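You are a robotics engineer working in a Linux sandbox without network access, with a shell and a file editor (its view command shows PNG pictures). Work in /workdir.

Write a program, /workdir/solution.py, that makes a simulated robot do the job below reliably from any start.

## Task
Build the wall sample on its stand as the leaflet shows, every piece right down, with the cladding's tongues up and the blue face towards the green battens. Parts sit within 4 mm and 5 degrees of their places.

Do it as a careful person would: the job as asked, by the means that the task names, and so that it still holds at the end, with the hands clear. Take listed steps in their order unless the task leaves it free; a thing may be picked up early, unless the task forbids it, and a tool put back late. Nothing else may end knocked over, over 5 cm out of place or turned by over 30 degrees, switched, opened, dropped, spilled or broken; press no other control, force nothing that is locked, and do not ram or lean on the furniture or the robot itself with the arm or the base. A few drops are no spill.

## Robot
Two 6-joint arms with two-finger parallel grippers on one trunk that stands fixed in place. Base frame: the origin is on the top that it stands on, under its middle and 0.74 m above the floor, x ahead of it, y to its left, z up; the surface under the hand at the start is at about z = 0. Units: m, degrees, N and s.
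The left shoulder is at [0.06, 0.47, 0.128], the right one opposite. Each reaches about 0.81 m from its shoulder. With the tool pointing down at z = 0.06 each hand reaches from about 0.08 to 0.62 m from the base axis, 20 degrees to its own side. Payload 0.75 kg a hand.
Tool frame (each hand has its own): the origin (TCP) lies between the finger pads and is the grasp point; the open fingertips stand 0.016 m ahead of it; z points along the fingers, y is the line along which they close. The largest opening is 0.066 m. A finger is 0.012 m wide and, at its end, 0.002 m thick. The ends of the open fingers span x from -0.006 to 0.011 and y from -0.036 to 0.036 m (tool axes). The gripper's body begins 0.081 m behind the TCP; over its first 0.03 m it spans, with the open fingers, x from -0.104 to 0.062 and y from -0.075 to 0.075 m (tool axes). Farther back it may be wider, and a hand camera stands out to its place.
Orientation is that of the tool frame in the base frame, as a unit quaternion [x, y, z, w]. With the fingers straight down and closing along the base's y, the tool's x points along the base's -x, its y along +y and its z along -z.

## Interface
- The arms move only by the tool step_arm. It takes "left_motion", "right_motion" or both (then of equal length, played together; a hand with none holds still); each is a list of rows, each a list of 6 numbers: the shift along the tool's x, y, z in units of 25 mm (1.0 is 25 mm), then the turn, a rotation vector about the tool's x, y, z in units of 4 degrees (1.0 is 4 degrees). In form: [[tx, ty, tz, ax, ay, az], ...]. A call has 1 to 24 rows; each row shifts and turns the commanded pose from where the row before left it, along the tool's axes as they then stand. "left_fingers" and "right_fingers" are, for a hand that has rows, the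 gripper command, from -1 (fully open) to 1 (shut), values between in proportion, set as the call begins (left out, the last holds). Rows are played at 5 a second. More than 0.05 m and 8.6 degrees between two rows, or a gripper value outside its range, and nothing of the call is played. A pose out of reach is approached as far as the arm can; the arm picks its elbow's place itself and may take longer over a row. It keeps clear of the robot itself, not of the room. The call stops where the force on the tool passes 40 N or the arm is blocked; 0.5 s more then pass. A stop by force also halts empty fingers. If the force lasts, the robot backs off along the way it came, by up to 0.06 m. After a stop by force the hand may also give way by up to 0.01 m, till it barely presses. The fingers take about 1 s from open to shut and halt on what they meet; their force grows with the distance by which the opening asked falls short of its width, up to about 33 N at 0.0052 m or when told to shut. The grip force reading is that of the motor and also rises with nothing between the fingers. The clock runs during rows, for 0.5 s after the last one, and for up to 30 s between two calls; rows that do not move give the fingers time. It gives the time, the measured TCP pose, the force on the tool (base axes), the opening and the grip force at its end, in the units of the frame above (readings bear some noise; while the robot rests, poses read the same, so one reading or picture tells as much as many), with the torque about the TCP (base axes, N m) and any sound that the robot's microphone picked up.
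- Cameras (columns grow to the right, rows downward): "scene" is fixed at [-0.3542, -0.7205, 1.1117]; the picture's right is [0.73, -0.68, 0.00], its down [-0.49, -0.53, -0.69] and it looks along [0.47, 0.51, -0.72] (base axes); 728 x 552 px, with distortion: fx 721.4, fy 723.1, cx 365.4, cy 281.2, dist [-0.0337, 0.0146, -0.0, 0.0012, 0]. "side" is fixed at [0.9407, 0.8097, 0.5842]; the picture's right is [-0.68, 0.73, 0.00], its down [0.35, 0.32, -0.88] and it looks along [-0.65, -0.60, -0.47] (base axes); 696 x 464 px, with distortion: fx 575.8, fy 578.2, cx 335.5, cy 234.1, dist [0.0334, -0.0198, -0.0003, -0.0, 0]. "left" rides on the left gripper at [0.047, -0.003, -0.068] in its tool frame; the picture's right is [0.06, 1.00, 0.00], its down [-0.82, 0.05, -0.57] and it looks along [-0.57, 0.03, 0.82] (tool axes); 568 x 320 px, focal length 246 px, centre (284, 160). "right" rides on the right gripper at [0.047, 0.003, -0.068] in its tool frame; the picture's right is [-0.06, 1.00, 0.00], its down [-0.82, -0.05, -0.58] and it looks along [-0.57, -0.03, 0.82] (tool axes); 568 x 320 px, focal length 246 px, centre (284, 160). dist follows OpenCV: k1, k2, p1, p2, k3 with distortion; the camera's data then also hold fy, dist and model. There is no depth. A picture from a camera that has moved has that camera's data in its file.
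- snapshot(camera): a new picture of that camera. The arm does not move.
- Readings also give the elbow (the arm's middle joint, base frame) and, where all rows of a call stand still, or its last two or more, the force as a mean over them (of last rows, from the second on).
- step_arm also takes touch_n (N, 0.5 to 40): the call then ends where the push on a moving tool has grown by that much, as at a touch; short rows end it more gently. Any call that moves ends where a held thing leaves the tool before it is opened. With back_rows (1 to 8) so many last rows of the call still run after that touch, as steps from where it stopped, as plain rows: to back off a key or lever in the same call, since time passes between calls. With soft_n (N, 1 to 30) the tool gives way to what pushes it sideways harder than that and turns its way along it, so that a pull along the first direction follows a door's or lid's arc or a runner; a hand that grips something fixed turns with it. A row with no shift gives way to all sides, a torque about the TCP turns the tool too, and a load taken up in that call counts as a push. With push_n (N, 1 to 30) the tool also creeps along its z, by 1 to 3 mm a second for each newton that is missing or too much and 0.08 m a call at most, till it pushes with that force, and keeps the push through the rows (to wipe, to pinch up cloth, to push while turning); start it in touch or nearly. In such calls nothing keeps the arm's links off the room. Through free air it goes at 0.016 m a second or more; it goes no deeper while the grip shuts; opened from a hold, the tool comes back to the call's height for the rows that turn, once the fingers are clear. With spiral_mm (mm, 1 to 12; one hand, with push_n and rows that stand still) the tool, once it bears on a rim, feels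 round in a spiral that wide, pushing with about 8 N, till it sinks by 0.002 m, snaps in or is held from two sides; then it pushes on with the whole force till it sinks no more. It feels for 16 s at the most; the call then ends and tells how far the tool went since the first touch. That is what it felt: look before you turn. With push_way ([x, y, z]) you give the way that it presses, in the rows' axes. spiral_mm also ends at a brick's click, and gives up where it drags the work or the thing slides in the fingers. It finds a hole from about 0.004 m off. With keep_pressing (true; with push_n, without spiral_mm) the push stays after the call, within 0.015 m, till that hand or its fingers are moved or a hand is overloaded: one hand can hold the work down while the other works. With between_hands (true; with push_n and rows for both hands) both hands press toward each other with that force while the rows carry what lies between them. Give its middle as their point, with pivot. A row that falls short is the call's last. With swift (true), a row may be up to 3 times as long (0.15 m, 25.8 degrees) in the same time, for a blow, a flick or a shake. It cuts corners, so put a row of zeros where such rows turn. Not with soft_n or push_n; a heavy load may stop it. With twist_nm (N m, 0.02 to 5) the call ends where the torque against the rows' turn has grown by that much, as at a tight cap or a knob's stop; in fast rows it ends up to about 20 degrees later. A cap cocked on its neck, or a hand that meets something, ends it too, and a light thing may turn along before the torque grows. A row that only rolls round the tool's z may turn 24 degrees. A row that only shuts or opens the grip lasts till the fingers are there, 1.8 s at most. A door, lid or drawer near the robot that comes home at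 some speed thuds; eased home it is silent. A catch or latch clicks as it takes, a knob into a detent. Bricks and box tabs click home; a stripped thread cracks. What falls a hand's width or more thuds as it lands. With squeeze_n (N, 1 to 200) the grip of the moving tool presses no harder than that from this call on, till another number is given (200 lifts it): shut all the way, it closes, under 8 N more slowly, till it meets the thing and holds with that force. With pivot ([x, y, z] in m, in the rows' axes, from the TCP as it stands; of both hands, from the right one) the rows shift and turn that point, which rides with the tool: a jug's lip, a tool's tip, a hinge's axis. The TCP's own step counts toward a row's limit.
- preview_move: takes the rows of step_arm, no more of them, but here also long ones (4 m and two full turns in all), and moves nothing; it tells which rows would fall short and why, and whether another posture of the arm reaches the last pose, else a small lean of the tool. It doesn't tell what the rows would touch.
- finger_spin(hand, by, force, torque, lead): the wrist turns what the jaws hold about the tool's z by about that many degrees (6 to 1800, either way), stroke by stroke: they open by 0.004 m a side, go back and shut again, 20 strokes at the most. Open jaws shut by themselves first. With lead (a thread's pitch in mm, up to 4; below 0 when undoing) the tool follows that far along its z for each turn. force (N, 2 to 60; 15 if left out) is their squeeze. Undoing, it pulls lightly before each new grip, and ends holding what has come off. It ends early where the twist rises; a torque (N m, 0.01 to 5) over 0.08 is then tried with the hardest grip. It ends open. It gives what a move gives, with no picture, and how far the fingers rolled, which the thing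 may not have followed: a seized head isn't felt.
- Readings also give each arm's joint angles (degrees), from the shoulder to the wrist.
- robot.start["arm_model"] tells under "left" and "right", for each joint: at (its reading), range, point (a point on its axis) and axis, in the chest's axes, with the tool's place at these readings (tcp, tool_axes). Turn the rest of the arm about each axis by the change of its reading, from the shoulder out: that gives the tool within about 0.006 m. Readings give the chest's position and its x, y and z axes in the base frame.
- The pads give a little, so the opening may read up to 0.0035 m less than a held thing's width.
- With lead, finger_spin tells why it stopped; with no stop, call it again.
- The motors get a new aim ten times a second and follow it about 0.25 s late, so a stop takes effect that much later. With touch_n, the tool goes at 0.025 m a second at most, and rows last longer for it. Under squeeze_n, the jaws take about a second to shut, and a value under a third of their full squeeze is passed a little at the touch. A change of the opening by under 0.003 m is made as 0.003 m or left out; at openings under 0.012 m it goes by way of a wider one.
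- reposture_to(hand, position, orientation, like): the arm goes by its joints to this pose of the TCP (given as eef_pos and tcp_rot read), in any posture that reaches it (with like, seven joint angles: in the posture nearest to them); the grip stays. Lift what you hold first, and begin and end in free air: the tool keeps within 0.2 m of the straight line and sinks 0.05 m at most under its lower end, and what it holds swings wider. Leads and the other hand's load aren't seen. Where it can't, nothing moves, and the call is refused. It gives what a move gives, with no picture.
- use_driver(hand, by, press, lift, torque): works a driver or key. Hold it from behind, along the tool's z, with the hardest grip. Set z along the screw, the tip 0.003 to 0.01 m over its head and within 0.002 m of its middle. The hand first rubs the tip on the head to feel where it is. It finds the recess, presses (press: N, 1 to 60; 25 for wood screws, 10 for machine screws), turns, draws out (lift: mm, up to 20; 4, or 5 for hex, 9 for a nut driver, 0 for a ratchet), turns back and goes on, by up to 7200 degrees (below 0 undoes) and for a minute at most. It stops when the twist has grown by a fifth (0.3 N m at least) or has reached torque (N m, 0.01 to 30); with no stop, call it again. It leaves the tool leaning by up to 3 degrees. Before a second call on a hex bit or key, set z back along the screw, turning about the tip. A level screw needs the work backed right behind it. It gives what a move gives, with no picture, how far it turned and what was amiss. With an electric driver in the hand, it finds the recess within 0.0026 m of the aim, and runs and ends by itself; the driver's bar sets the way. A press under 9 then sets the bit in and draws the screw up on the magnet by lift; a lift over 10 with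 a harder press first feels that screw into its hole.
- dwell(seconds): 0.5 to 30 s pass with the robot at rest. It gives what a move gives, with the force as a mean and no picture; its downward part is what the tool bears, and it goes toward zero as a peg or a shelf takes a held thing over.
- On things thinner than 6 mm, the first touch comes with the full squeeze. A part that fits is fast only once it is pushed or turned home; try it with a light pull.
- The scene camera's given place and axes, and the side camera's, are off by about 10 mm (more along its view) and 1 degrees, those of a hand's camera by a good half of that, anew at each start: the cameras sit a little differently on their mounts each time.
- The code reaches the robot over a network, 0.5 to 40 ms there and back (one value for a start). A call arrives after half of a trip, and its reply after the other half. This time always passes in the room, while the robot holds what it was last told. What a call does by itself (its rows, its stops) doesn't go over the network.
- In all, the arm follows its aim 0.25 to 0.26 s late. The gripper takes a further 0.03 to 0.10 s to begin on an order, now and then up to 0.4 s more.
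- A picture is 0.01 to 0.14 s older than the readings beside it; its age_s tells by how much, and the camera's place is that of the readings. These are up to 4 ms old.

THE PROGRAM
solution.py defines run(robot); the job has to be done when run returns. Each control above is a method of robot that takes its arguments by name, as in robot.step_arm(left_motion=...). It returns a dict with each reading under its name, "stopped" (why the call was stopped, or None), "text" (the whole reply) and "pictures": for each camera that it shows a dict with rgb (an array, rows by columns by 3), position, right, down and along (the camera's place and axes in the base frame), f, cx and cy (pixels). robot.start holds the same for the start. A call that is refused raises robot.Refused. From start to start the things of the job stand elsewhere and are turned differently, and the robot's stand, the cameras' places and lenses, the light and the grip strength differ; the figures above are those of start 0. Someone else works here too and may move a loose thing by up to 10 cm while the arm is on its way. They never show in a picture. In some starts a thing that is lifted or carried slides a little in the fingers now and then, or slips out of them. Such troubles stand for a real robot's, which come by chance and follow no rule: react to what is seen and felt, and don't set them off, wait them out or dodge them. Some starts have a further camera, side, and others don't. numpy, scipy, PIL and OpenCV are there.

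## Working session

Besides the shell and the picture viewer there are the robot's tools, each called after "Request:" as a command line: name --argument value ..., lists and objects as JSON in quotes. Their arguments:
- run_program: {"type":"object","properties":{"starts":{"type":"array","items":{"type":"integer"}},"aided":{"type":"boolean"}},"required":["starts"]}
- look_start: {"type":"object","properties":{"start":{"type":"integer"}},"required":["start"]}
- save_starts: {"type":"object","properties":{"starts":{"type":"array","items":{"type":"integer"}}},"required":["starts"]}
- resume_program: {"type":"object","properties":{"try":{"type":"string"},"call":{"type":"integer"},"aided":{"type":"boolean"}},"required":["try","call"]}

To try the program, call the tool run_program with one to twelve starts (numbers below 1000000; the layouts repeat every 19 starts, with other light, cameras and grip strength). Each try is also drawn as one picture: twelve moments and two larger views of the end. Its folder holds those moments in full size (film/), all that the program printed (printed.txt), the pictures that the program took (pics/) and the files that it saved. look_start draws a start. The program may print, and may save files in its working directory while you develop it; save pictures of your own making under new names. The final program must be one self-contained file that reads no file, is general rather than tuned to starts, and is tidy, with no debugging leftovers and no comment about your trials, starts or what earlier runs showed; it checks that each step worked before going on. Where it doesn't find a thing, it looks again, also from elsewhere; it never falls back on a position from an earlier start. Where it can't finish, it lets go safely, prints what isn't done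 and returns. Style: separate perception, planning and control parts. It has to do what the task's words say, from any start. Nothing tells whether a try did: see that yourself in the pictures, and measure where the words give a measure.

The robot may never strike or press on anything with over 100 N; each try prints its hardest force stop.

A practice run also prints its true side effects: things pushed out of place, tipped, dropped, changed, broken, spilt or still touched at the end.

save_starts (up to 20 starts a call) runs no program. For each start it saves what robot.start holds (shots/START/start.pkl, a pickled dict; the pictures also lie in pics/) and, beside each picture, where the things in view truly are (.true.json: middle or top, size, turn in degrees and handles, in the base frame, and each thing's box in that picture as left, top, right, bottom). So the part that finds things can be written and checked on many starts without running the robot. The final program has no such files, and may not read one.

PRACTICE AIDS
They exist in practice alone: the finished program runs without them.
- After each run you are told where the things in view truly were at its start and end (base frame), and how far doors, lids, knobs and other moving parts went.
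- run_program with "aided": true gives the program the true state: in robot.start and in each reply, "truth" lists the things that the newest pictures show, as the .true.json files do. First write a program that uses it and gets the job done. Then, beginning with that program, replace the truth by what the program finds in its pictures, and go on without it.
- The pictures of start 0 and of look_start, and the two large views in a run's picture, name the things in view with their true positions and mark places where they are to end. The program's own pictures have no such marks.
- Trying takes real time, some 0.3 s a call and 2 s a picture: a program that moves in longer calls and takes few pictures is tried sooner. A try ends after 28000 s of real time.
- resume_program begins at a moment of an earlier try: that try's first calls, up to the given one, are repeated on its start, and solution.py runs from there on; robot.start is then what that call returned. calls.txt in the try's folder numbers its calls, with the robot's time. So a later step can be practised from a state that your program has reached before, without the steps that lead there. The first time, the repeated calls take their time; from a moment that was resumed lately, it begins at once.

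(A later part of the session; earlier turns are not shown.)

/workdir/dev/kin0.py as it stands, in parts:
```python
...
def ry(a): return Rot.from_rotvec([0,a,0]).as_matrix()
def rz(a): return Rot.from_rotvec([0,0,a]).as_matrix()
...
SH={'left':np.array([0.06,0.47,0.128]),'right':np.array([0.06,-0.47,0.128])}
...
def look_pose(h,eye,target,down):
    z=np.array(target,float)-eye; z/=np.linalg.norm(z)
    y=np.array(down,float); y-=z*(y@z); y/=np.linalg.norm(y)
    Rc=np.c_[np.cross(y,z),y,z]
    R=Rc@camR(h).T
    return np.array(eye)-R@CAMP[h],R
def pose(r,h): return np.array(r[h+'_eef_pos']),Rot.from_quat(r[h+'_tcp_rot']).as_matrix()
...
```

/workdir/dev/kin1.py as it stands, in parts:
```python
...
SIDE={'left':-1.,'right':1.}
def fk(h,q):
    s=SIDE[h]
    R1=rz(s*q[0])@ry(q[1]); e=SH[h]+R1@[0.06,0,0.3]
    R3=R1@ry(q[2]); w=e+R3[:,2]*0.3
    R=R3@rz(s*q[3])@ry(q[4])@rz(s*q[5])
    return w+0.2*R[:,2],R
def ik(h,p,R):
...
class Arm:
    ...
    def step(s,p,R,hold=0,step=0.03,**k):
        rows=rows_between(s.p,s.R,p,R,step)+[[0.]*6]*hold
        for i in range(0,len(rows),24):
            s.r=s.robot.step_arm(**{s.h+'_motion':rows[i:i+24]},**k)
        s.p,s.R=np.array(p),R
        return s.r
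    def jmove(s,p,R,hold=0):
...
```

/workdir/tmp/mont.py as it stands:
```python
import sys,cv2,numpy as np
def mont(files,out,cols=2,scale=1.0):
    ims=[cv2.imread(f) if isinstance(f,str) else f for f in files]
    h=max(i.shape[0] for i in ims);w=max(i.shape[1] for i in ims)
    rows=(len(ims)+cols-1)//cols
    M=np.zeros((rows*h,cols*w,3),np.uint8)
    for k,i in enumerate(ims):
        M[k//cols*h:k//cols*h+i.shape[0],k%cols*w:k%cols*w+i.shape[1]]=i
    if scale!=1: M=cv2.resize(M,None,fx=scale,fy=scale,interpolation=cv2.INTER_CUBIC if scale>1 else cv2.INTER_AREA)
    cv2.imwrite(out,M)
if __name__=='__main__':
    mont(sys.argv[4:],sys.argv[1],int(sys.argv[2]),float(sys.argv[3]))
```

Request:
run_program --starts '[0]' --aided true

```text
start 0: the program ran to its end; ended at 43 s after 59 calls; force stops 0; side effects: none; picture: runs/003_start0/film.png
truly, at the start (base frame, m): sample stand middle [0.201, 0.095, 0.079], turned 174.0 degrees; plasterboard piece middle [0.285, 0.37, 0.066], turned -90.0 degrees; strand board piece middle [0.285, 0.42, 0.085], turned -90.0 degrees; fibre board piece middle [0.285, 0.31, 0.092], turned -90.0 degrees; treated batten middle [0.218, 0.622, 0.013], turned -132.0 degrees; tenoned stud middle [0.357, -0.105, 0.074], turned 32.0 degrees; treated batten middle [0.333, 0.554, 0.079], turned 23.0 degrees; tenoned stud middle [0.425, -0.188, 0.074], turned -4.0 degrees; insulation block middle [0.566, -0.269, 0.06], turned 7.0 degrees; top plate middle [0.206, -0.324, 0.015], turned -170.0 degrees; cladding board middle [0.219, -0.143, 0.023], turned -2.0 degrees; cladding board middle [0.438, 0.11, 0.023], turned 78.0 degrees; cladding board middle [0.431, -0.017, 0.023], turned -79.0 degrees
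truly, at the end (base frame, m): sample stand middle [0.201, 0.095, 0.079], turned 174.0 degrees; plasterboard piece middle [0.285, 0.37, 0.066], turned -90.0 degrees; strand board piece middle [0.285, 0.42, 0.085], turned -90.0 degrees; fibre board piece middle [0.285, 0.31, 0.092], turned -90.0 degrees; treated batten middle [0.218, 0.622, 0.013], turned -132.0 degrees; tenoned stud middle [0.357, -0.105, 0.074], turned 32.0 degrees; treated batten middle [0.333, 0.554, 0.079], turned 23.0 degrees; tenoned stud middle [0.425, -0.188, 0.074], turned -4.0 degrees; insulation block middle [0.566, -0.269, 0.06], turned 7.0 degrees; top plate middle [0.206, -0.324, 0.015], turned -170.0 degrees; cladding board middle [0.219, -0.143, 0.023], turned -2.0 degrees; cladding board middle [0.438, 0.11, 0.023], turned 78.0 degrees; cladding board middle [0.431, -0.017, 0.023], turned -79.0 degrees
] [ 0.75  0.4  -0.25 -0.62 -0.04  0.72] [5.0, 5.6, 4.3]
1 -1 [ 351.7 -291.   298.5] [ 1.7  3.  -1.5] [-0.7 -0.1 -0.1] [ 0.66  0.71 -0.53 -0.66  0.09  0.62] [6.5, 6.0, 5.2]
1 -1 [ 351.1 -292.9  297.4] [ 1.1  3.1 -2.6] [-0.8  0.1 -0.1] [ 0.72  0.74 -0.34 -0.64  0.13  0.68] [7.5, 6.1, 5.4]
1 -1 [ 351.1 -294.   297.4] [ 1.1  4.  -2.6] [-0.8  0.1 -0.1] [ 0.85  0.82 -0.44 -0.64  0.14  0.82] [7.6, 6.5, 6.7]
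1 -1 [ 350.7 -295.9  297.3] [ 0.7  4.1 -2.7] [-0.7  0.  -0.1] [ 0.88  0.65 -0.22 -0.6  -0.07  0.86] [6.9, 6.7, 5.3]
2 1 [ 350.1 -296.4  297.6] [ 0.1  3.6 -4.4] [-0.9  0.2 -0.1] [ 0.91  0.63  0.14 -0.68 -0.1   0.87] [0.7, 2.9, -1.3]
2 1 [ 349.2 -297.8  297.7] [-0.8  2.2 -6.3] [-1.1  0.6 -0.1] [ 0.8   0.53  0.64 -0.7  -0.08  0.75] [-1.9, 1.3, -5.6]
2 1 [ 349.1 -297.9  299.4] [-0.9  2.1 -6.6] [-1.   0.5 -0.1] [ 0.77  0.37  0.88 -0.67 -0.32  0.73] [-2.3, 0.7, -5.0]
2 1 [ 349. -298.  302.] [-1.  2. -6.] [-0.9  0.3 -0.1] [ 0.74  0.25  0.89 -0.63 -0.38  0.7 ] [-3.0, -0.7, -5.1]
2 1 [ 348.7 -298.1  305.3] [-1.3  1.9 -4.7] [-0.9  0.2 -0.1] [ 0.79  0.18  0.72 -0.69 -0.23  0.73] [-3.6, -1.7, -5.2]
2 1 [ 348.1 -298.2  308. ] [-1.9  1.8 -4. ] [-0.8  0.2 -0.1] [ 0.77  0.06  0.73 -0.59 -0.18  0.73] [-4.4, -1.0, -6.4]
2 1 [ 348.1 -298.6  310.8] [-1.9  1.4 -3.2] [-0.8  0.1 -0.1] [ 0.74 -0.01  0.65 -0.65 -0.13  0.68] [-5.9, -2.5, -7.0]
2 1 [ 347.8 -298.6  313.6] [-2.2  1.4 -2.4] [-0.7 -0.1 -0.1] [ 0.78 -0.2   0.71 -0.67 -0.26  0.71] [-8.3, -3.0, -7.5]
2 -1 [ 348.1 -298.5  313.7] [-1.9  1.5 -0.3] [-0.6 -0.1 -0.1] [ 0.71 -0.05  0.13 -0.57  0.13  0.67] [-3.0, -0.4, -1.7]
2 -1 [ 349.3 -298.1  313.6] [-0.7  1.9  1.6] [-0.5 -0.5 -0.1] [ 0.71  0.05 -0.38 -0.65  0.17  0.65] [4.3, 2.0, 5.4]
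2 -1 [ 349.7 -297.5  311.7] [-0.3  2.5  1.7] [-0.5 -0.5 -0.1] [ 0.77  0.19 -0.55 -0.65  0.21  0.7 ] [3.9, 2.7, 6.2]
2 -1 [ 350.1 -297.5  307.2] [ 0.1  2.5 -0.8] [-0.6 -0.3 -0.1] [ 0.75  0.23 -0.1  -0.69 -0.12  0.69] [5.2, 4.8, 5.0]
2 -1 [ 350.4 -297.4  305.5] [ 0.4  2.6 -0.5] [-0.6 -0.2 -0.1] [ 0.71  0.37 -0.33 -0.63  0.06  0.66] [5.5, 4.4, 5.5]
2 -1 [ 350.4 -297.5  302.4] [ 0.4  2.5 -1.6] [-0.7  0.  -0.1] [ 0.68  0.48 -0.24 -0.61  0.11  0.65] [6.6, 5.5, 5.0]
2 -1 [ 351.  -297.2  300.6] [ 1.   2.8 -1.4] [-0.7 -0.1 -0.1] [ 0.71  0.56 -0.37 -0.67  0.07  0.66] [6.9, 5.0, 6.2]
2 -1 [ 351.  -296.9  297.7] [ 1.   3.1 -2.3] [-0.7  0.  -0.1] [ 0.71  0.61 -0.26 -0.6  -0.    0.69] [6.2, 5.1, 6.2]
35.826568603515625
scene 1.4143469333648682
side 2.8247175216674805
left 3.415825366973877
right 3.988478183746338
```

```bash
cd /workdir; head -40 runs/003_start0/printed.txt | tr -s ' '
```

```text
[ 0.20501898 -3.76935641 99.40024786 -0.11426685 85.51505687 -0.12868009] [0.2, -3.7, 0.0, 99.4, -0.1, 85.5, -0.1]
[ 3.54021225e+01 -1.49720874e+01 8.32237481e+01 -7.54161590e-02
 1.12640581e+02 3.52590415e+01] [35.4, -14.9, 0.0, 83.2, -0.1, 112.7, 35.2]
zero [0. 0. 0.] [0. 0. 0.] [0. 0. 0. 0. 0. 0.] [-2.7, 0.6, -1.0]
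zero [0. 0. 0.1] [0. 0. 0.] [ 0. -0. -0.02 0. 0.02 -0. ] [-2.1, -0.6, -1.4]
zero [0. 0. 0.1] [0. 0. 0.] [ 0. -0. -0.02 0. 0.02 -0. ] [-3.2, -0.5, -1.2]
move [-1. -2.4 -1.2] [-0.6 0. 0.1] [ 0.03 -0.26 0.54 -0.51 0.01 -0.2 ] [-7.6, -5.5, -6.2]
zero [-0.8 -2.2 -0.8] [-0.6 -0.1 -0. ] [ 0.07 -0.26 0.46 -0.57 -0.01 -0.06] [-6.9, -4.5, -7.0]
zero [-0.8 -2.2 -0.6] [-0.6 -0.1 -0. ] [ 0.07 -0.25 0.41 -0.57 0.03 -0.06] [-5.7, -4.3, -6.6]
zero [-0.7 -2.1 -0.5] [-0.6 -0.1 -0. ] [ 0.08 -0.22 0.35 -0.57 0.06 -0.05] [-6.1, -4.7, -6.9]
0 1 [ 350.5 -301.3 299.2] [-1.5 -1.3 -0.8] [-0.6 0. -0. ] [ 0.23 -0.22 0.42 -0.51 0.1 0.11] [-7.0, -4.4, -6.7]
0 1 [ 352.5 -300.2 299.3] [-1.5 -0.2 -0.7] [-0.7 0. -0. ] [ 0.45 -0.07 0.22 -0.61 0.2 0.31] [-8.1, -3.7, -7.4]
0 1 [ 353.6 -299.7 298.6] [-2.4 0.3 -1.4] [-0.7 0.1 -0. ] [ 0.56 -0.14 0.44 -0.55 0.15 0.43] [-9.2, -3.1, -6.3]
0 1 [ 355.4 -298.9 299.3] [-2.6 1.1 -0.7] [-0.6 0. -0.1] [ 0.67 -0.17 0.34 -0.51 0.12 0.66] [-7.3, -3.8, -7.3]
0 1 [ 358.2 -298.9 299.1] [-1.8 1.1 -0.9] [-0.6 0. -0.1] [ 0.6 -0.05 0.23 -0.51 0.1 0.59] [-7.8, -2.6, -6.4]
0 1 [ 359.3 -298.3 298.8] [-2.7 1.7 -1.2] [-0.7 0. -0.1] [ 0.81 -0.12 0.38 -0.61 0.08 0.78] [-7.9, -2.6, -6.3]
0 1 [ 361.5 -298.8 298.4] [-2.5 1.2 -1.6] [-0.7 0.1 -0.1] [ 0.69 -0.09 0.42 -0.55 0.11 0.67] [-8.8, -3.4, -5.6]
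0 1 [ 363.8 -298.9 298.5] [-2.2 1.1 -1.5] [-0.7 0. -0.1] [ 0.68 -0.11 0.43 -0.61 0.02 0.65] [-8.9, -4.2, -7.4]
0 -1 [ 363.9 -298.9 298.6] [-0.1 1.1 -1.4] [-0.7 0. -0.1] [ 0.51 0.26 -0.03 -0.61 0.11 0.48] [-3.5, -0.9, -3.2]
0 -1 [ 363.9 -298.9 298.6] [ 1.9 1.1 -1.4] [-0.7 0. -0.1] [ 0.35 0.61 -0.45 -0.61 0.18 0.32] [4.0, 2.3, 3.8]
0 -1 [ 363. -299.1 297.4] [ 3. 0.9 -2.6] [-0.8 0.2 -0.1] [ 0.22 0.9 -0.55 -0.6 0.25 0.19] [9.6, 4.7, 5.3]
0 -1 [ 361.2 -300.1 297.1] [ 3.2 -0.1 -2.9] [-0.7 0.1 -0.1] [ 0.04 0.71 -0.27 -0.56 -0. 0.02] [10.0, 4.0, 6.0]
0 -1 [ 359.2 -299.8 297.1] [ 3.2 0.2 -2.9] [-0.7 0.1 -0. ] [ 0.08 0.74 -0.3 -0.55 0. -0.05] [8.9, 4.3, 6.6]
0 -1 [ 357.7 -299.7 297.3] [ 3.7 0.3 -2.7] [-0.7 0.1 -0. ] [ 0.05 0.84 -0.45 -0.55 0.05 -0.08] [9.3, 4.7, 5.9]
0 -1 [ 355.5 -299.9 297.3] [ 3.5 0.1 -2.7] [-0.7 0.1 -0.1] [ 0.03 0.79 -0.38 -0.55 0.04 0.02] [8.7, 4.4, 5.4]
0 -1 [ 353.2 -299.6 297.2] [ 3.2 0.4 -2.8] [-0.7 0.1 -0.1] [ 0.1 0.76 -0.33 -0.55 0.02 0.09] [8.8, 4.8, 5.8]
1 1 [ 352.7 -299. 297.2] [ 2.7 -1. -2.8] [-0.7 0.1 -0.1] [-0.06 0.54 -0.07 -0.55 -0.02 -0.07] [6.1, 1.8, 1.5]
1 1 [ 351.4 -296.9 297.2] [ 1.4 -0.9 -2.8] [-0.7 0.1 -0.1] [ 0.06 0.33 0.17 -0.54 -0.05 0.05] [2.8, 1.3, -0.2]
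1 1 [ 350.7 -295.6 297.2] [ 0.7 -1.6 -2.8] [-0.7 0. -0.1] [ 0.05 0.07 0.47 -0.6 -0.18 0.03] [-1.4, -2.3, -3.5]
1 1 [ 349.8 -294.1 297.4] [-0.2 -2.1 -2.6] [-0.7 0. -0. ] [ 0.06 -0.12 0.66 -0.6 -0.17 -0.08] [-5.1, -4.8, -6.5]
1 1 [ 349.3 -292.4 298.2] [-0.7 -2.4 -1.8] [-0.7 -0.1 -0. ] [ 0.1 -0.27 0.67 -0.66 -0.14 -0.05] [-5.5, -5.5, -7.4]
1 1 [ 348.7 -290.4 298.2] [-1.3 -2.4 -1.8] [-0.6 -0.1 -0.1] [ 0.09 -0.41 0.84 -0.56 -0.22 0.08] [-6.3, -6.0, -6.3]
1 1 [ 349.6 -288.6 298.5] [-0.4 -2.6 -1.5] [-0.6 -0.2 -0.1] [ 0.02 -0.34 0.69 -0.62 -0.24 -0.01] [-6.1, -5.9, -5.7]
1 1 [ 348.7 -286. 298.9] [-1.3 -2. -1.1] [-0.6 -0.2 -0.1] [ 0.19 -0.4 0.69 -0.62 -0.17 0.16] [-5.8, -5.6, -6.6]
1 -1 [ 348.6 -286. 298.8] [-1.4 0. -1.2] [-0.6 -0.2 -0.1] [ 0.48 -0.21 0.49 -0.62 -0.16 0.45] [-6.4, -4.4, -6.7]
1 -1 [ 348.6 -286. 298.9] [-1.4 2. -1.1] [-0.6 -0.2 -0.1] [ 0.76 0.01 0.21 -0.62 -0.1 0.73] [-0.8, 0.3, -1.1]
1 -1 [ 350.1 -288.4 298.8] [ 0.1 1.6 -1.2] [-0.6 -0.2 -0.1] [ 0.57 0.2 -0. -0.62 -0.09 0.54] [3.7, 4.2, 2.8]
1 -1 [ 350.4 -289. 298.9] [ 0.4 3. -1.1] [-0.6 -0.2 -0.1] [ 0.75 0.4 -0.25 -0.62 -0.04 0.72] [5.0, 5.6, 4.3]
1 -1 [ 351.7 -291. 298.5] [ 1.7 3. -1.5] [-0.7 -0.1 -0.1] [ 0.66 0.71 -0.53 -0.66 0.09 0.62] [6.5, 6.0, 5.2]
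1 -1 [ 351.1 -292.9 297.4] [ 1.1 3.1 -2.6] [-0.8 0.1 -0.1] [ 0.72 0.74 -0.34 -0.64 0.13 0.68] [7.5, 6.1, 5.4]
```

```bash
cd /workdir
cat > dev/collect.py <<'E'
from kin1 import *
LIM=np.radians([[-175,175],[-104,70],[14,170],[-170,170],[-100,120],[-170,170]])
def truth_boxes(truth):
    B=[]
    for t in truth:
        c=np.array(t['centre']);s=np.array(t['size'])/2;R=rz(np.radians(t['yaw']))
        if t['tilt']>20: s=np.array([0.08,0.08,t['foot_top_z'][1]/2]);
        B.append((c,R,s))
    return B
HP=np.array([[0,y,z,0.012] for y in(-.035,0,.035) for z in (0.01,-0.02)]+[[0,y,-0.06,0.025] for y in(-.05,0,.05)]+[[x,y,-0.105,0.03] for x in(-.08,-.03,0.03) for y in (-.05,0,.05)]+[[0.047,0,-.068,.02],[0,0,-.16,.05],[0,0,-.2,.05]])
def clear(h,q,B):
    p,R=fk(h,q)
    P=p+HP[:,:3]@R.T; r=HP[:,3]
    e=SH[h]+rz(SIDE[h]*q[0])@ry(q[1])@[0.06,0,0.3]; w=p-0.2*R[:,2]
    P=np.r_[P,[e+(w-e)*t for t in np.linspace(0,1,5)]]; r=np.r_[r,[0.05]*5]
    d=(P[:,2]-r).min()
    for c,Rb,s in B:
        d=min(d,(np.linalg.norm(np.maximum(np.abs((P-c)@Rb)-s,0),axis=1)-r).min())
    d=min(d,(np.hypot(P[:,0]+0.02,P[:,1])-r-0.06).min())
    d=min(d,(np.hypot(P[:-5,0]-0.06,P[:-5,1]-SH[h][1])-r[:-5]-0.07).min())
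    return d
def ok(q): return q is not None and (q>LIM[:,0]).all() and (q<LIM[:,1]).all() and q[4]>0.3
def path_ok(h,q0,q1,B,m=0.025):
    return all(clear(h,q0+(q1-q0)*t,B)>m for t in np.linspace(0.05,1,20))
def goto(A,q,B):
    h=A.h;q0=ik(h,A.p,A.R)
    if path_ok(h,q0,q,B): A.jmove(*fk(h,q),hold=1); return True
    for up in (0.25,0.5):
        a=q0.copy();b=q.copy()
        a[1]=min(a[1],np.radians(5))-up*0.3;b[1]=min(b[1],np.radians(5))-up*0.3;a[2]=min(a[2],1.5-up);b[2]=min(b[2],1.5-up)
        if path_ok(h,q0,a,B,0.015) and path_ok(h,a,b,B) and path_ok(h,b,q,B,0.015):
            A.jmove(*fk(h,a));A.jmove(*fk(h,b));A.jmove(*fk(h,q),hold=1);return True
    return False
def all_truth(robot):
    T={}
    for t in robot.start['truth']: T[(t['name'],tuple(t['centre']))]=t
    return list(T.values())
def world(truth):
    B=truth_boxes(truth)
    if not any(t['name']=='leaflet' for t in truth): B.append((np.array([0.64,0.05,0.133]),np.eye(3),np.array([0.11,0.42,0.133])))
    return B
def sample_view(h,rng,target,B,dist,el):
    for k in range(3000):
        a=rng.uniform(0,2*np.pi);e=np.radians(rng.uniform(*el));d=rng.uniform(*dist)
        f=np.array([np.cos(a),np.sin(a),0])
        eye=target-f*np.cos(e)*d+[0,0,np.sin(e)*d]
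        e2=e-np.radians(12)
        p,R=look_pose(h,eye,eye+f*np.cos(e2)-[0,0,np.sin(e2)],f)
        q=ik(h,p,R)
        if ok(q) and abs(q[3])<1.4 and abs(q[0])<1.5 and clear(h,q,B)>0.03: return q
def park(A,B):
    goto(A,np.radians([-25,-20,75,0,100,0]),B)
E
cat > solution.py <<'E'
import sys; sys.path.insert(0,'/workdir/dev')
from collect import *
def run(robot):
    T=all_truth(robot);B=world(T)
    arms={h:Arm(robot,h) for h in('left','right')}
    rng=np.random.default_rng(1)
    log=[]
    for h,A in arms.items(): A.step(A.p+[0,0,0.06],A.R)
    for h,A in arms.items(): park(A,B)
    for c in ('scene','side'): log.append(robot.snapshot(camera=c))
    for h,A in arms.items():
        qs=[]
        for t in T:
            c=np.array(t['centre'])
            if t['name']=='leaflet': continue
            if t['name']=='sample stand':
                c[2]=0.04
                qs+=[sample_view(h,rng,c+np.r_[rng.uniform(-.06,.06,2),0],B,(0.17,0.3),(35,100)) for i in range(12)]
            elif (c[1]>0.09)==(h=='left'):
                qs+=[sample_view(h,rng,c,B,(0.13,0.22),(25,95)) for i in range(3)]
        qs=[q for q in qs if q is not None]
        while qs:
            q0=ik(h,A.p,A.R)
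            q=qs.pop(int(np.argmin([np.abs(x-q0).max() for x in qs])))
            if goto(A,q,B):
                s=robot.snapshot(camera=h);s['cmd']=ik(h,A.p,A.R);log.append(s)
        park(A,B)
        for g in (0.5,0,-0.5,1,-1):
            robot.step_arm(**{h+'_motion':[[0]*6]*5,h+'_fingers':g})
            s=robot.snapshot(camera=h);s['cmd']=ik(h,A.p,A.R);log.append(s);print(g,s[h+'_gripper_width'] if h+'_gripper_width' in s else list(s))
    pickle.dump(dict(log=log,truth=T,start=robot.start),open('log.pkl','wb'))
    print(len(log))
E
```

```text
(no output)
```

Request:
run_program --starts '[13,8]' --aided true

```text
start 13: the program crashed; ended at 2 s after 2 calls; force stops 0; side effects: none; picture: runs/004_start13/film.png
truly, at the start (base frame, m): sample stand middle [0.314, -0.078, 0.079], turned -90.0 degrees; plasterboard piece middle [0.285, 0.17, 0.066], turned -90.0 degrees; strand board piece middle [0.285, 0.23, 0.085], turned -90.0 degrees; fibre board piece middle [0.285, 0.11, 0.092], turned -90.0 degrees; treated batten middle [0.093, 0.346, 0.079], turned -13.0 degrees; tenoned stud middle [0.486, 0.071, 0.074], turned -6.0 degrees; treated batten middle [0.33, 0.379, 0.079], turned -166.0 degrees; tenoned stud middle [0.237, -0.369, 0.029], turned 80.0 degrees; insulation block middle [0.448, -0.463, 0.06], turned 169.0 degrees; top plate middle [0.393, -0.345, 0.015], turned -63.0 degrees; cladding board middle [0.171, -0.319, 0.023], turned 130.0 degrees; cladding board middle [0.118, -0.116, 0.023], turned 180.0 degrees; cladding board middle [0.42, -0.569, 0.023], turned 97.0 degrees; leaflet middle [0.655, -0.079, 0.133], turned -90.0 degrees
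truly, at the end (base frame, m): sample stand middle [0.314, -0.078, 0.079], turned -90.0 degrees; plasterboard piece middle [0.285, 0.17, 0.066], turned -90.0 degrees; strand board piece middle [0.285, 0.23, 0.085], turned -90.0 degrees; fibre board piece middle [0.285, 0.11, 0.092], turned -90.0 degrees; treated batten middle [0.093, 0.346, 0.079], turned -13.0 degrees; tenoned stud middle [0.486, 0.071, 0.074], turned -6.0 degrees; treated batten middle [0.33, 0.379, 0.079], turned -166.0 degrees; tenoned stud middle [0.237, -0.369, 0.029], turned 80.0 degrees; insulation block middle [0.448, -0.463, 0.06], turned 169.0 degrees; top plate middle [0.393, -0.345, 0.015], turned -63.0 degrees; cladding board middle [0.171, -0.319, 0.023], turned 130.0 degrees; cladding board middle [0.118, -0.116, 0.023], turned 180.0 degrees; cladding board middle [0.42, -0.569, 0.023], turned 97.0 degrees; leaflet middle [0.655, -0.079, 0.133], turned -90.0 degrees
Traceback (most recent call last):
  File "solution.py", line 9, in run
    for h,A in arms.items(): park(A,B)
                             ~~~~^^^^^
  File "/workdir/dev/collect.py", line 52, in park
    goto(A,np.radians([-25,-20,75,0,100,0]),B)
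    ~~~~^^^^^^^^^^^^^^^^^^^^^^^^^^^^^^^^^^^^^^
  File "/workdir/dev/collect.py", line 27, in goto
    if path_ok(h,q0,q,B): A.jmove(*fk(h,q),hold=1); return True
       ~~~~~~~^^^^^^^^^^
  File "/workdir/dev/collect.py", line 24, in path_ok
    return all(clear(h,q0+(q1-q0)*t,B)>m for t in np.linspace(0.05,1,20))
  File "/workdir/dev/collect.py", line 24, in <genexpr>
    return all(clear(h,q0+(q1-q0)*t,B)>m for t in np.linspace(0.05,1,20))
                           ~~^~~
TypeError: unsupported operand type(s) for -: 'float' and 'NoneType'

start 8: the program crashed; ended at 8 s after 4 calls; force stops 0; side effects: none; picture: runs/004_start8/film.png
truly, at the start (base frame, m): sample stand middle [0.32, 0.017, 0.079], turned 82.0 degrees; plasterboard piece middle [0.285, 0.27, 0.066], turned -90.0 degrees; strand board piece middle [0.285, 0.33, 0.085], turned -90.0 degrees; fibre board piece middle [0.285, 0.21, 0.092], turned -90.0 degrees; treated batten middle [0.236, 0.623, 0.013], turned 100.0 degrees; tenoned stud middle [0.306, -0.353, 0.074], turned 163.0 degrees; treated batten middle [0.409, 0.374, 0.079], turned -1.0 degrees; tenoned stud middle [0.388, -0.189, 0.074], turned 136.0 degrees; insulation block middle [0.547, -0.332, 0.06], turned 141.0 degrees; top plate middle [0.082, -0.287, 0.015], turned -116.0 degrees; cladding board middle [0.245, -0.147, 0.023], turned -95.0 degrees; cladding board middle [0.256, -0.201, 0.023], turned -82.0 degrees; cladding board middle [0.469, -0.069, 0.023], turned -179.0 degrees; leaflet middle [0.619, 0.02, 0.133], turned -94.0 degrees
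truly, at the end (base frame, m): sample stand middle [0.32, 0.017, 0.079], turned 82.0 degrees; plasterboard piece middle [0.285, 0.27, 0.066], turned -90.0 degrees; strand board piece middle [0.285, 0.33, 0.085], turned -90.0 degrees; fibre board piece middle [0.285, 0.21, 0.092], turned -90.0 degrees; treated batten middle [0.236, 0.623, 0.013], turned 100.0 degrees; tenoned stud middle [0.306, -0.353, 0.074], turned 163.0 degrees; treated batten middle [0.409, 0.374, 0.079], turned -1.0 degrees; tenoned stud middle [0.388, -0.189, 0.074], turned 136.0 degrees; insulation block middle [0.547, -0.332, 0.06], turned 141.0 degrees; top plate middle [0.082, -0.287, 0.015], turned -116.0 degrees; cladding board middle [0.245, -0.147, 0.023], turned -95.0 degrees; cladding board middle [0.256, -0.201, 0.023], turned -82.0 degrees; cladding board middle [0.469, -0.069, 0.023], turned -179.0 degrees; leaflet middle [0.619, 0.02, 0.133], turned -94.0 degrees
Traceback (most recent call last):
  File "solution.py", line 9, in run
    for h,A in arms.items(): park(A,B)
                             ~~~~^^^^^
  File "/workdir/dev/collect.py", line 52, in park
    goto(A,np.radians([-25,-20,75,0,100,0]),B)
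    ~~~~^^^^^^^^^^^^^^^^^^^^^^^^^^^^^^^^^^^^^^
  File "/workdir/dev/collect.py", line 27, in goto
    if path_ok(h,q0,q,B): A.jmove(*fk(h,q),hold=1); return True
       ~~~~~~~^^^^^^^^^^
  File "/workdir/dev/collect.py", line 24, in path_ok
    return all(clear(h,q0+(q1-q0)*t,B)>m for t in np.linspace(0.05,1,20))
  File "/workdir/dev/collect.py", line 24, in <genexpr>
    return all(clear(h,q0+(q1-q0)*t,B)>m for t in np.linspace(0.05,1,20))
                           ~~^~~
TypeError: unsupported operand type(s) for -: 'float' and 'NoneType'
```

```bash
cd /workdir; python3 - <<'E'
s=open('solution.py').read()
s=s.replace("A.step(A.p+[0,0,0.06],A.R)","A.jmove(*fk(h,ik(h,A.p,A.R)+np.radians([0,-12,0,0,0,0])))")
open('solution.py','w').write(s)
E
```

```text
(no output)
```

Request:
run_program --starts '[13,8]' --aided true

```text
start 13: the program ran to its end; ended at 276 s after 171 calls; force stops 0; side effects: none; picture: runs/005_start13/film.png
truly, at the start (base frame, m): sample stand middle [0.314, -0.078, 0.079], turned -90.0 degrees; plasterboard piece middle [0.285, 0.17, 0.066], turned -90.0 degrees; strand board piece middle [0.285, 0.23, 0.085], turned -90.0 degrees; fibre board piece middle [0.285, 0.11, 0.092], turned -90.0 degrees; treated batten middle [0.093, 0.346, 0.079], turned -13.0 degrees; tenoned stud middle [0.486, 0.071, 0.074], turned -6.0 degrees; treated batten middle [0.33, 0.379, 0.079], turned -166.0 degrees; tenoned stud middle [0.237, -0.369, 0.029], turned 80.0 degrees; insulation block middle [0.448, -0.463, 0.06], turned 169.0 degrees; top plate middle [0.393, -0.345, 0.015], turned -63.0 degrees; cladding board middle [0.171, -0.319, 0.023], turned 130.0 degrees; cladding board middle [0.118, -0.116, 0.023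], turned 180.0 degrees; cladding board middle [0.42, -0.569, 0.023], turned 97.0 degrees; leaflet middle [0.655, -0.079, 0.133], turned -90.0 degrees
truly, at the end (base frame, m): sample stand middle [0.314, -0.078, 0.079], turned -90.0 degrees; plasterboard piece middle [0.285, 0.17, 0.066], turned -90.0 degrees; strand board piece middle [0.285, 0.23, 0.085], turned -90.0 degrees; fibre board piece middle [0.285, 0.11, 0.092], turned -90.0 degrees; treated batten middle [0.093, 0.346, 0.079], turned -13.0 degrees; tenoned stud middle [0.486, 0.071, 0.074], turned -6.0 degrees; treated batten middle [0.33, 0.379, 0.079], turned -166.0 degrees; tenoned stud middle [0.237, -0.369, 0.029], turned 80.0 degrees; insulation block middle [0.448, -0.463, 0.06], turned 169.0 degrees; top plate middle [0.393, -0.345, 0.015], turned -63.0 degrees; cladding board middle [0.171, -0.319, 0.023], turned 130.0 degrees; cladding board middle [0.118, -0.116, 0.023], turned 180.0 degrees; cladding board middle [0.42, -0.569, 0.023], turned 97.0 degrees; leaflet middle [0.655, -0.079, 0.133], turned -90.0 degrees
0.5 ['stopped', 'text', 'taken', 'truth', 'pictures', 'cmd']
0 ['stopped', 'text', 'taken', 'truth', 'pictures', 'cmd']
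-0.5 ['stopped', 'text', 'taken', 'truth', 'pictures', 'cmd']
1 ['stopped', 'text', 'taken', 'truth', 'pictures', 'cmd']
-1 ['stopped', 'text', 'taken', 'truth', 'pictures', 'cmd']
0.5 ['stopped', 'text', 'taken', 'truth', 'pictures', 'cmd']
0 ['stopped', 'text', 'taken', 'truth', 'pictures', 'cmd']
-0.5 ['stopped', 'text', 'taken', 'truth', 'pictures', 'cmd']
1 ['stopped', 'text', 'taken', 'truth', 'pictures', 'cmd']
-1 ['stopped', 'text', 'taken', 'truth', 'pictures', 'cmd']
63

start 8: the program ran to its end; ended at 292 s after 169 calls; force stops 0; side effects: none; picture: runs/005_start8/film.png
truly, at the start (base frame, m): sample stand middle [0.32, 0.017, 0.079], turned 82.0 degrees; plasterboard piece middle [0.285, 0.27, 0.066], turned -90.0 degrees; strand board piece middle [0.285, 0.33, 0.085], turned -90.0 degrees; fibre board piece middle [0.285, 0.21, 0.092], turned -90.0 degrees; treated batten middle [0.236, 0.623, 0.013], turned 100.0 degrees; tenoned stud middle [0.306, -0.353, 0.074], turned 163.0 degrees; treated batten middle [0.409, 0.374, 0.079], turned -1.0 degrees; tenoned stud middle [0.388, -0.189, 0.074], turned 136.0 degrees; insulation block middle [0.547, -0.332, 0.06], turned 141.0 degrees; top plate middle [0.082, -0.287, 0.015], turned -116.0 degrees; cladding board middle [0.245, -0.147, 0.023], turned -95.0 degrees; cladding board middle [0.256, -0.201, 0.023], turned -82.0 degrees; cladding board middle [0.469, -0.069, 0.023], turned -179.0 degrees; leaflet middle [0.619, 0.02, 0.133], turned -94.0 degrees
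truly, at the end (base frame, m): sample stand middle [0.32, 0.017, 0.079], turned 82.0 degrees; plasterboard piece middle [0.285, 0.27, 0.066], turned -90.0 degrees; strand board piece middle [0.285, 0.33, 0.085], turned -90.0 degrees; fibre board piece middle [0.285, 0.21, 0.092], turned -90.0 degrees; treated batten middle [0.236, 0.623, 0.013], turned 100.0 degrees; tenoned stud middle [0.306, -0.353, 0.074], turned 163.0 degrees; treated batten middle [0.409, 0.374, 0.079], turned -1.0 degrees; tenoned stud middle [0.388, -0.189, 0.074], turned 136.0 degrees; insulation block middle [0.547, -0.332, 0.06], turned 141.0 degrees; top plate middle [0.082, -0.287, 0.015], turned -116.0 degrees; cladding board middle [0.245, -0.147, 0.023], turned -95.0 degrees; cladding board middle [0.256, -0.201, 0.023], turned -82.0 degrees; cladding board middle [0.469, -0.069, 0.023], turned -179.0 degrees
0.5 ['stopped', 'text', 'taken', 'truth', 'pictures', 'cmd']
0 ['stopped', 'text', 'taken', 'truth', 'pictures', 'cmd']
-0.5 ['stopped', 'text', 'taken', 'truth', 'pictures', 'cmd']
1 ['stopped', 'text', 'taken', 'truth', 'pictures', 'cmd']
-1 ['stopped', 'text', 'taken', 'truth', 'pictures', 'cmd']
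0.5 ['stopped', 'text', 'taken', 'truth', 'pictures', 'cmd']
0 ['stopped', 'text', 'taken', 'truth', 'pictures', 'cmd']
-0.5 ['stopped', 'text', 'taken', 'truth', 'pictures', 'cmd']
1 ['stopped', 'text', 'taken', 'truth', 'pictures', 'cmd']
-1 ['stopped', 'text', 'taken', 'truth', 'pictures', 'cmd']
64
```

```bash
cd /workdir; python3 - <<'E'
import sys;sys.path[:0]=['dev','tmp']
from kin1 import *
import glob,cv2
from mont import mont
for h in ('left','right'):
    Ps=[];Rs=[]
    for f in glob.glob('shots/*/start.pkl'):
        d=pickle.load(open(f,'rb'));p,R=pose(d,h);c=d['pictures'][h]
        Rc=np.c_[c['right'],c['down'],c['along']]
        Ps.append(R.T@(c['position']-p));Rs.append(R.T@Rc)
    print(h,np.mean(Ps,0),np.std(Ps,0));print(np.mean(Rs,0).round(5),np.std(Rs,0).max())
print([(pickle.load(open(f,'rb'))['pictures']['left']['f'],pickle.load(open(f,'rb'))['pictures']['right']['f'],pickle.load(open(f,'rb'))['pictures']['scene']['f']) for f in glob.glob('shots/*/start.pkl')])
D=pickle.load(open('runs/005_start13/log.pkl','rb'))
ims=[]
for i,s in enumerate(D['log']):
    (c,p),=s['pictures'].items()
    if c in('left','right'):
        im=cv2.resize(p['rgb'][...,::-1],None,fx=0.5,fy=0.5,interpolation=cv2.INTER_AREA);cv2.putText(im,str(i),(125,150),0,0.6,(0,255,255),2);ims.append(im)
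mont(ims,'tmp/a.png',7)
E
```

```text
left [ 0.04687701 -0.00267802 -0.06819303] [0.00108432 0.00057468 0.001402  ]
[[ 5.9880e-02 -8.1656e-01 -5.7415e-01]
 [ 9.9821e-01  4.9230e-02  3.4070e-02]
 [ 4.7000e-04 -5.7515e-01  8.1803e-01]] 0.0014197902911158155
right [ 0.04695724  0.0029076  -0.06839358] [0.00122883 0.00031347 0.00175423]
[[-6.0000e-02 -8.1626e-01 -5.7456e-01]
 [ 9.9820e-01 -4.8960e-02 -3.4680e-02]
 [ 2.0000e-04 -5.7559e-01  8.1774e-01]] 0.0013827670637138498
[(245.5, 245.5, 721.4), (245.5, 245.5, 721.4), (245.5, 245.5, 496.4), (245.5, 245.5, 513.2), (245.5, 245.5, 721.4), (245.5, 245.5, 466.2), (245.5, 245.5, 500.8), (245.5, 245.5, 721.4), (245.5, 245.5, 721.4), (245.5, 245.5, 477.5), (245.5, 245.5, 721.4), (245.5, 245.5, 721.4), (245.5, 245.5, 721.4), (245.5, 245.5, 477.4), (245.5, 245.5, 721.4), (245.5, 245.5, 721.4), (245.5, 245.5, 721.4), (245.5, 245.5, 540.1)]
```

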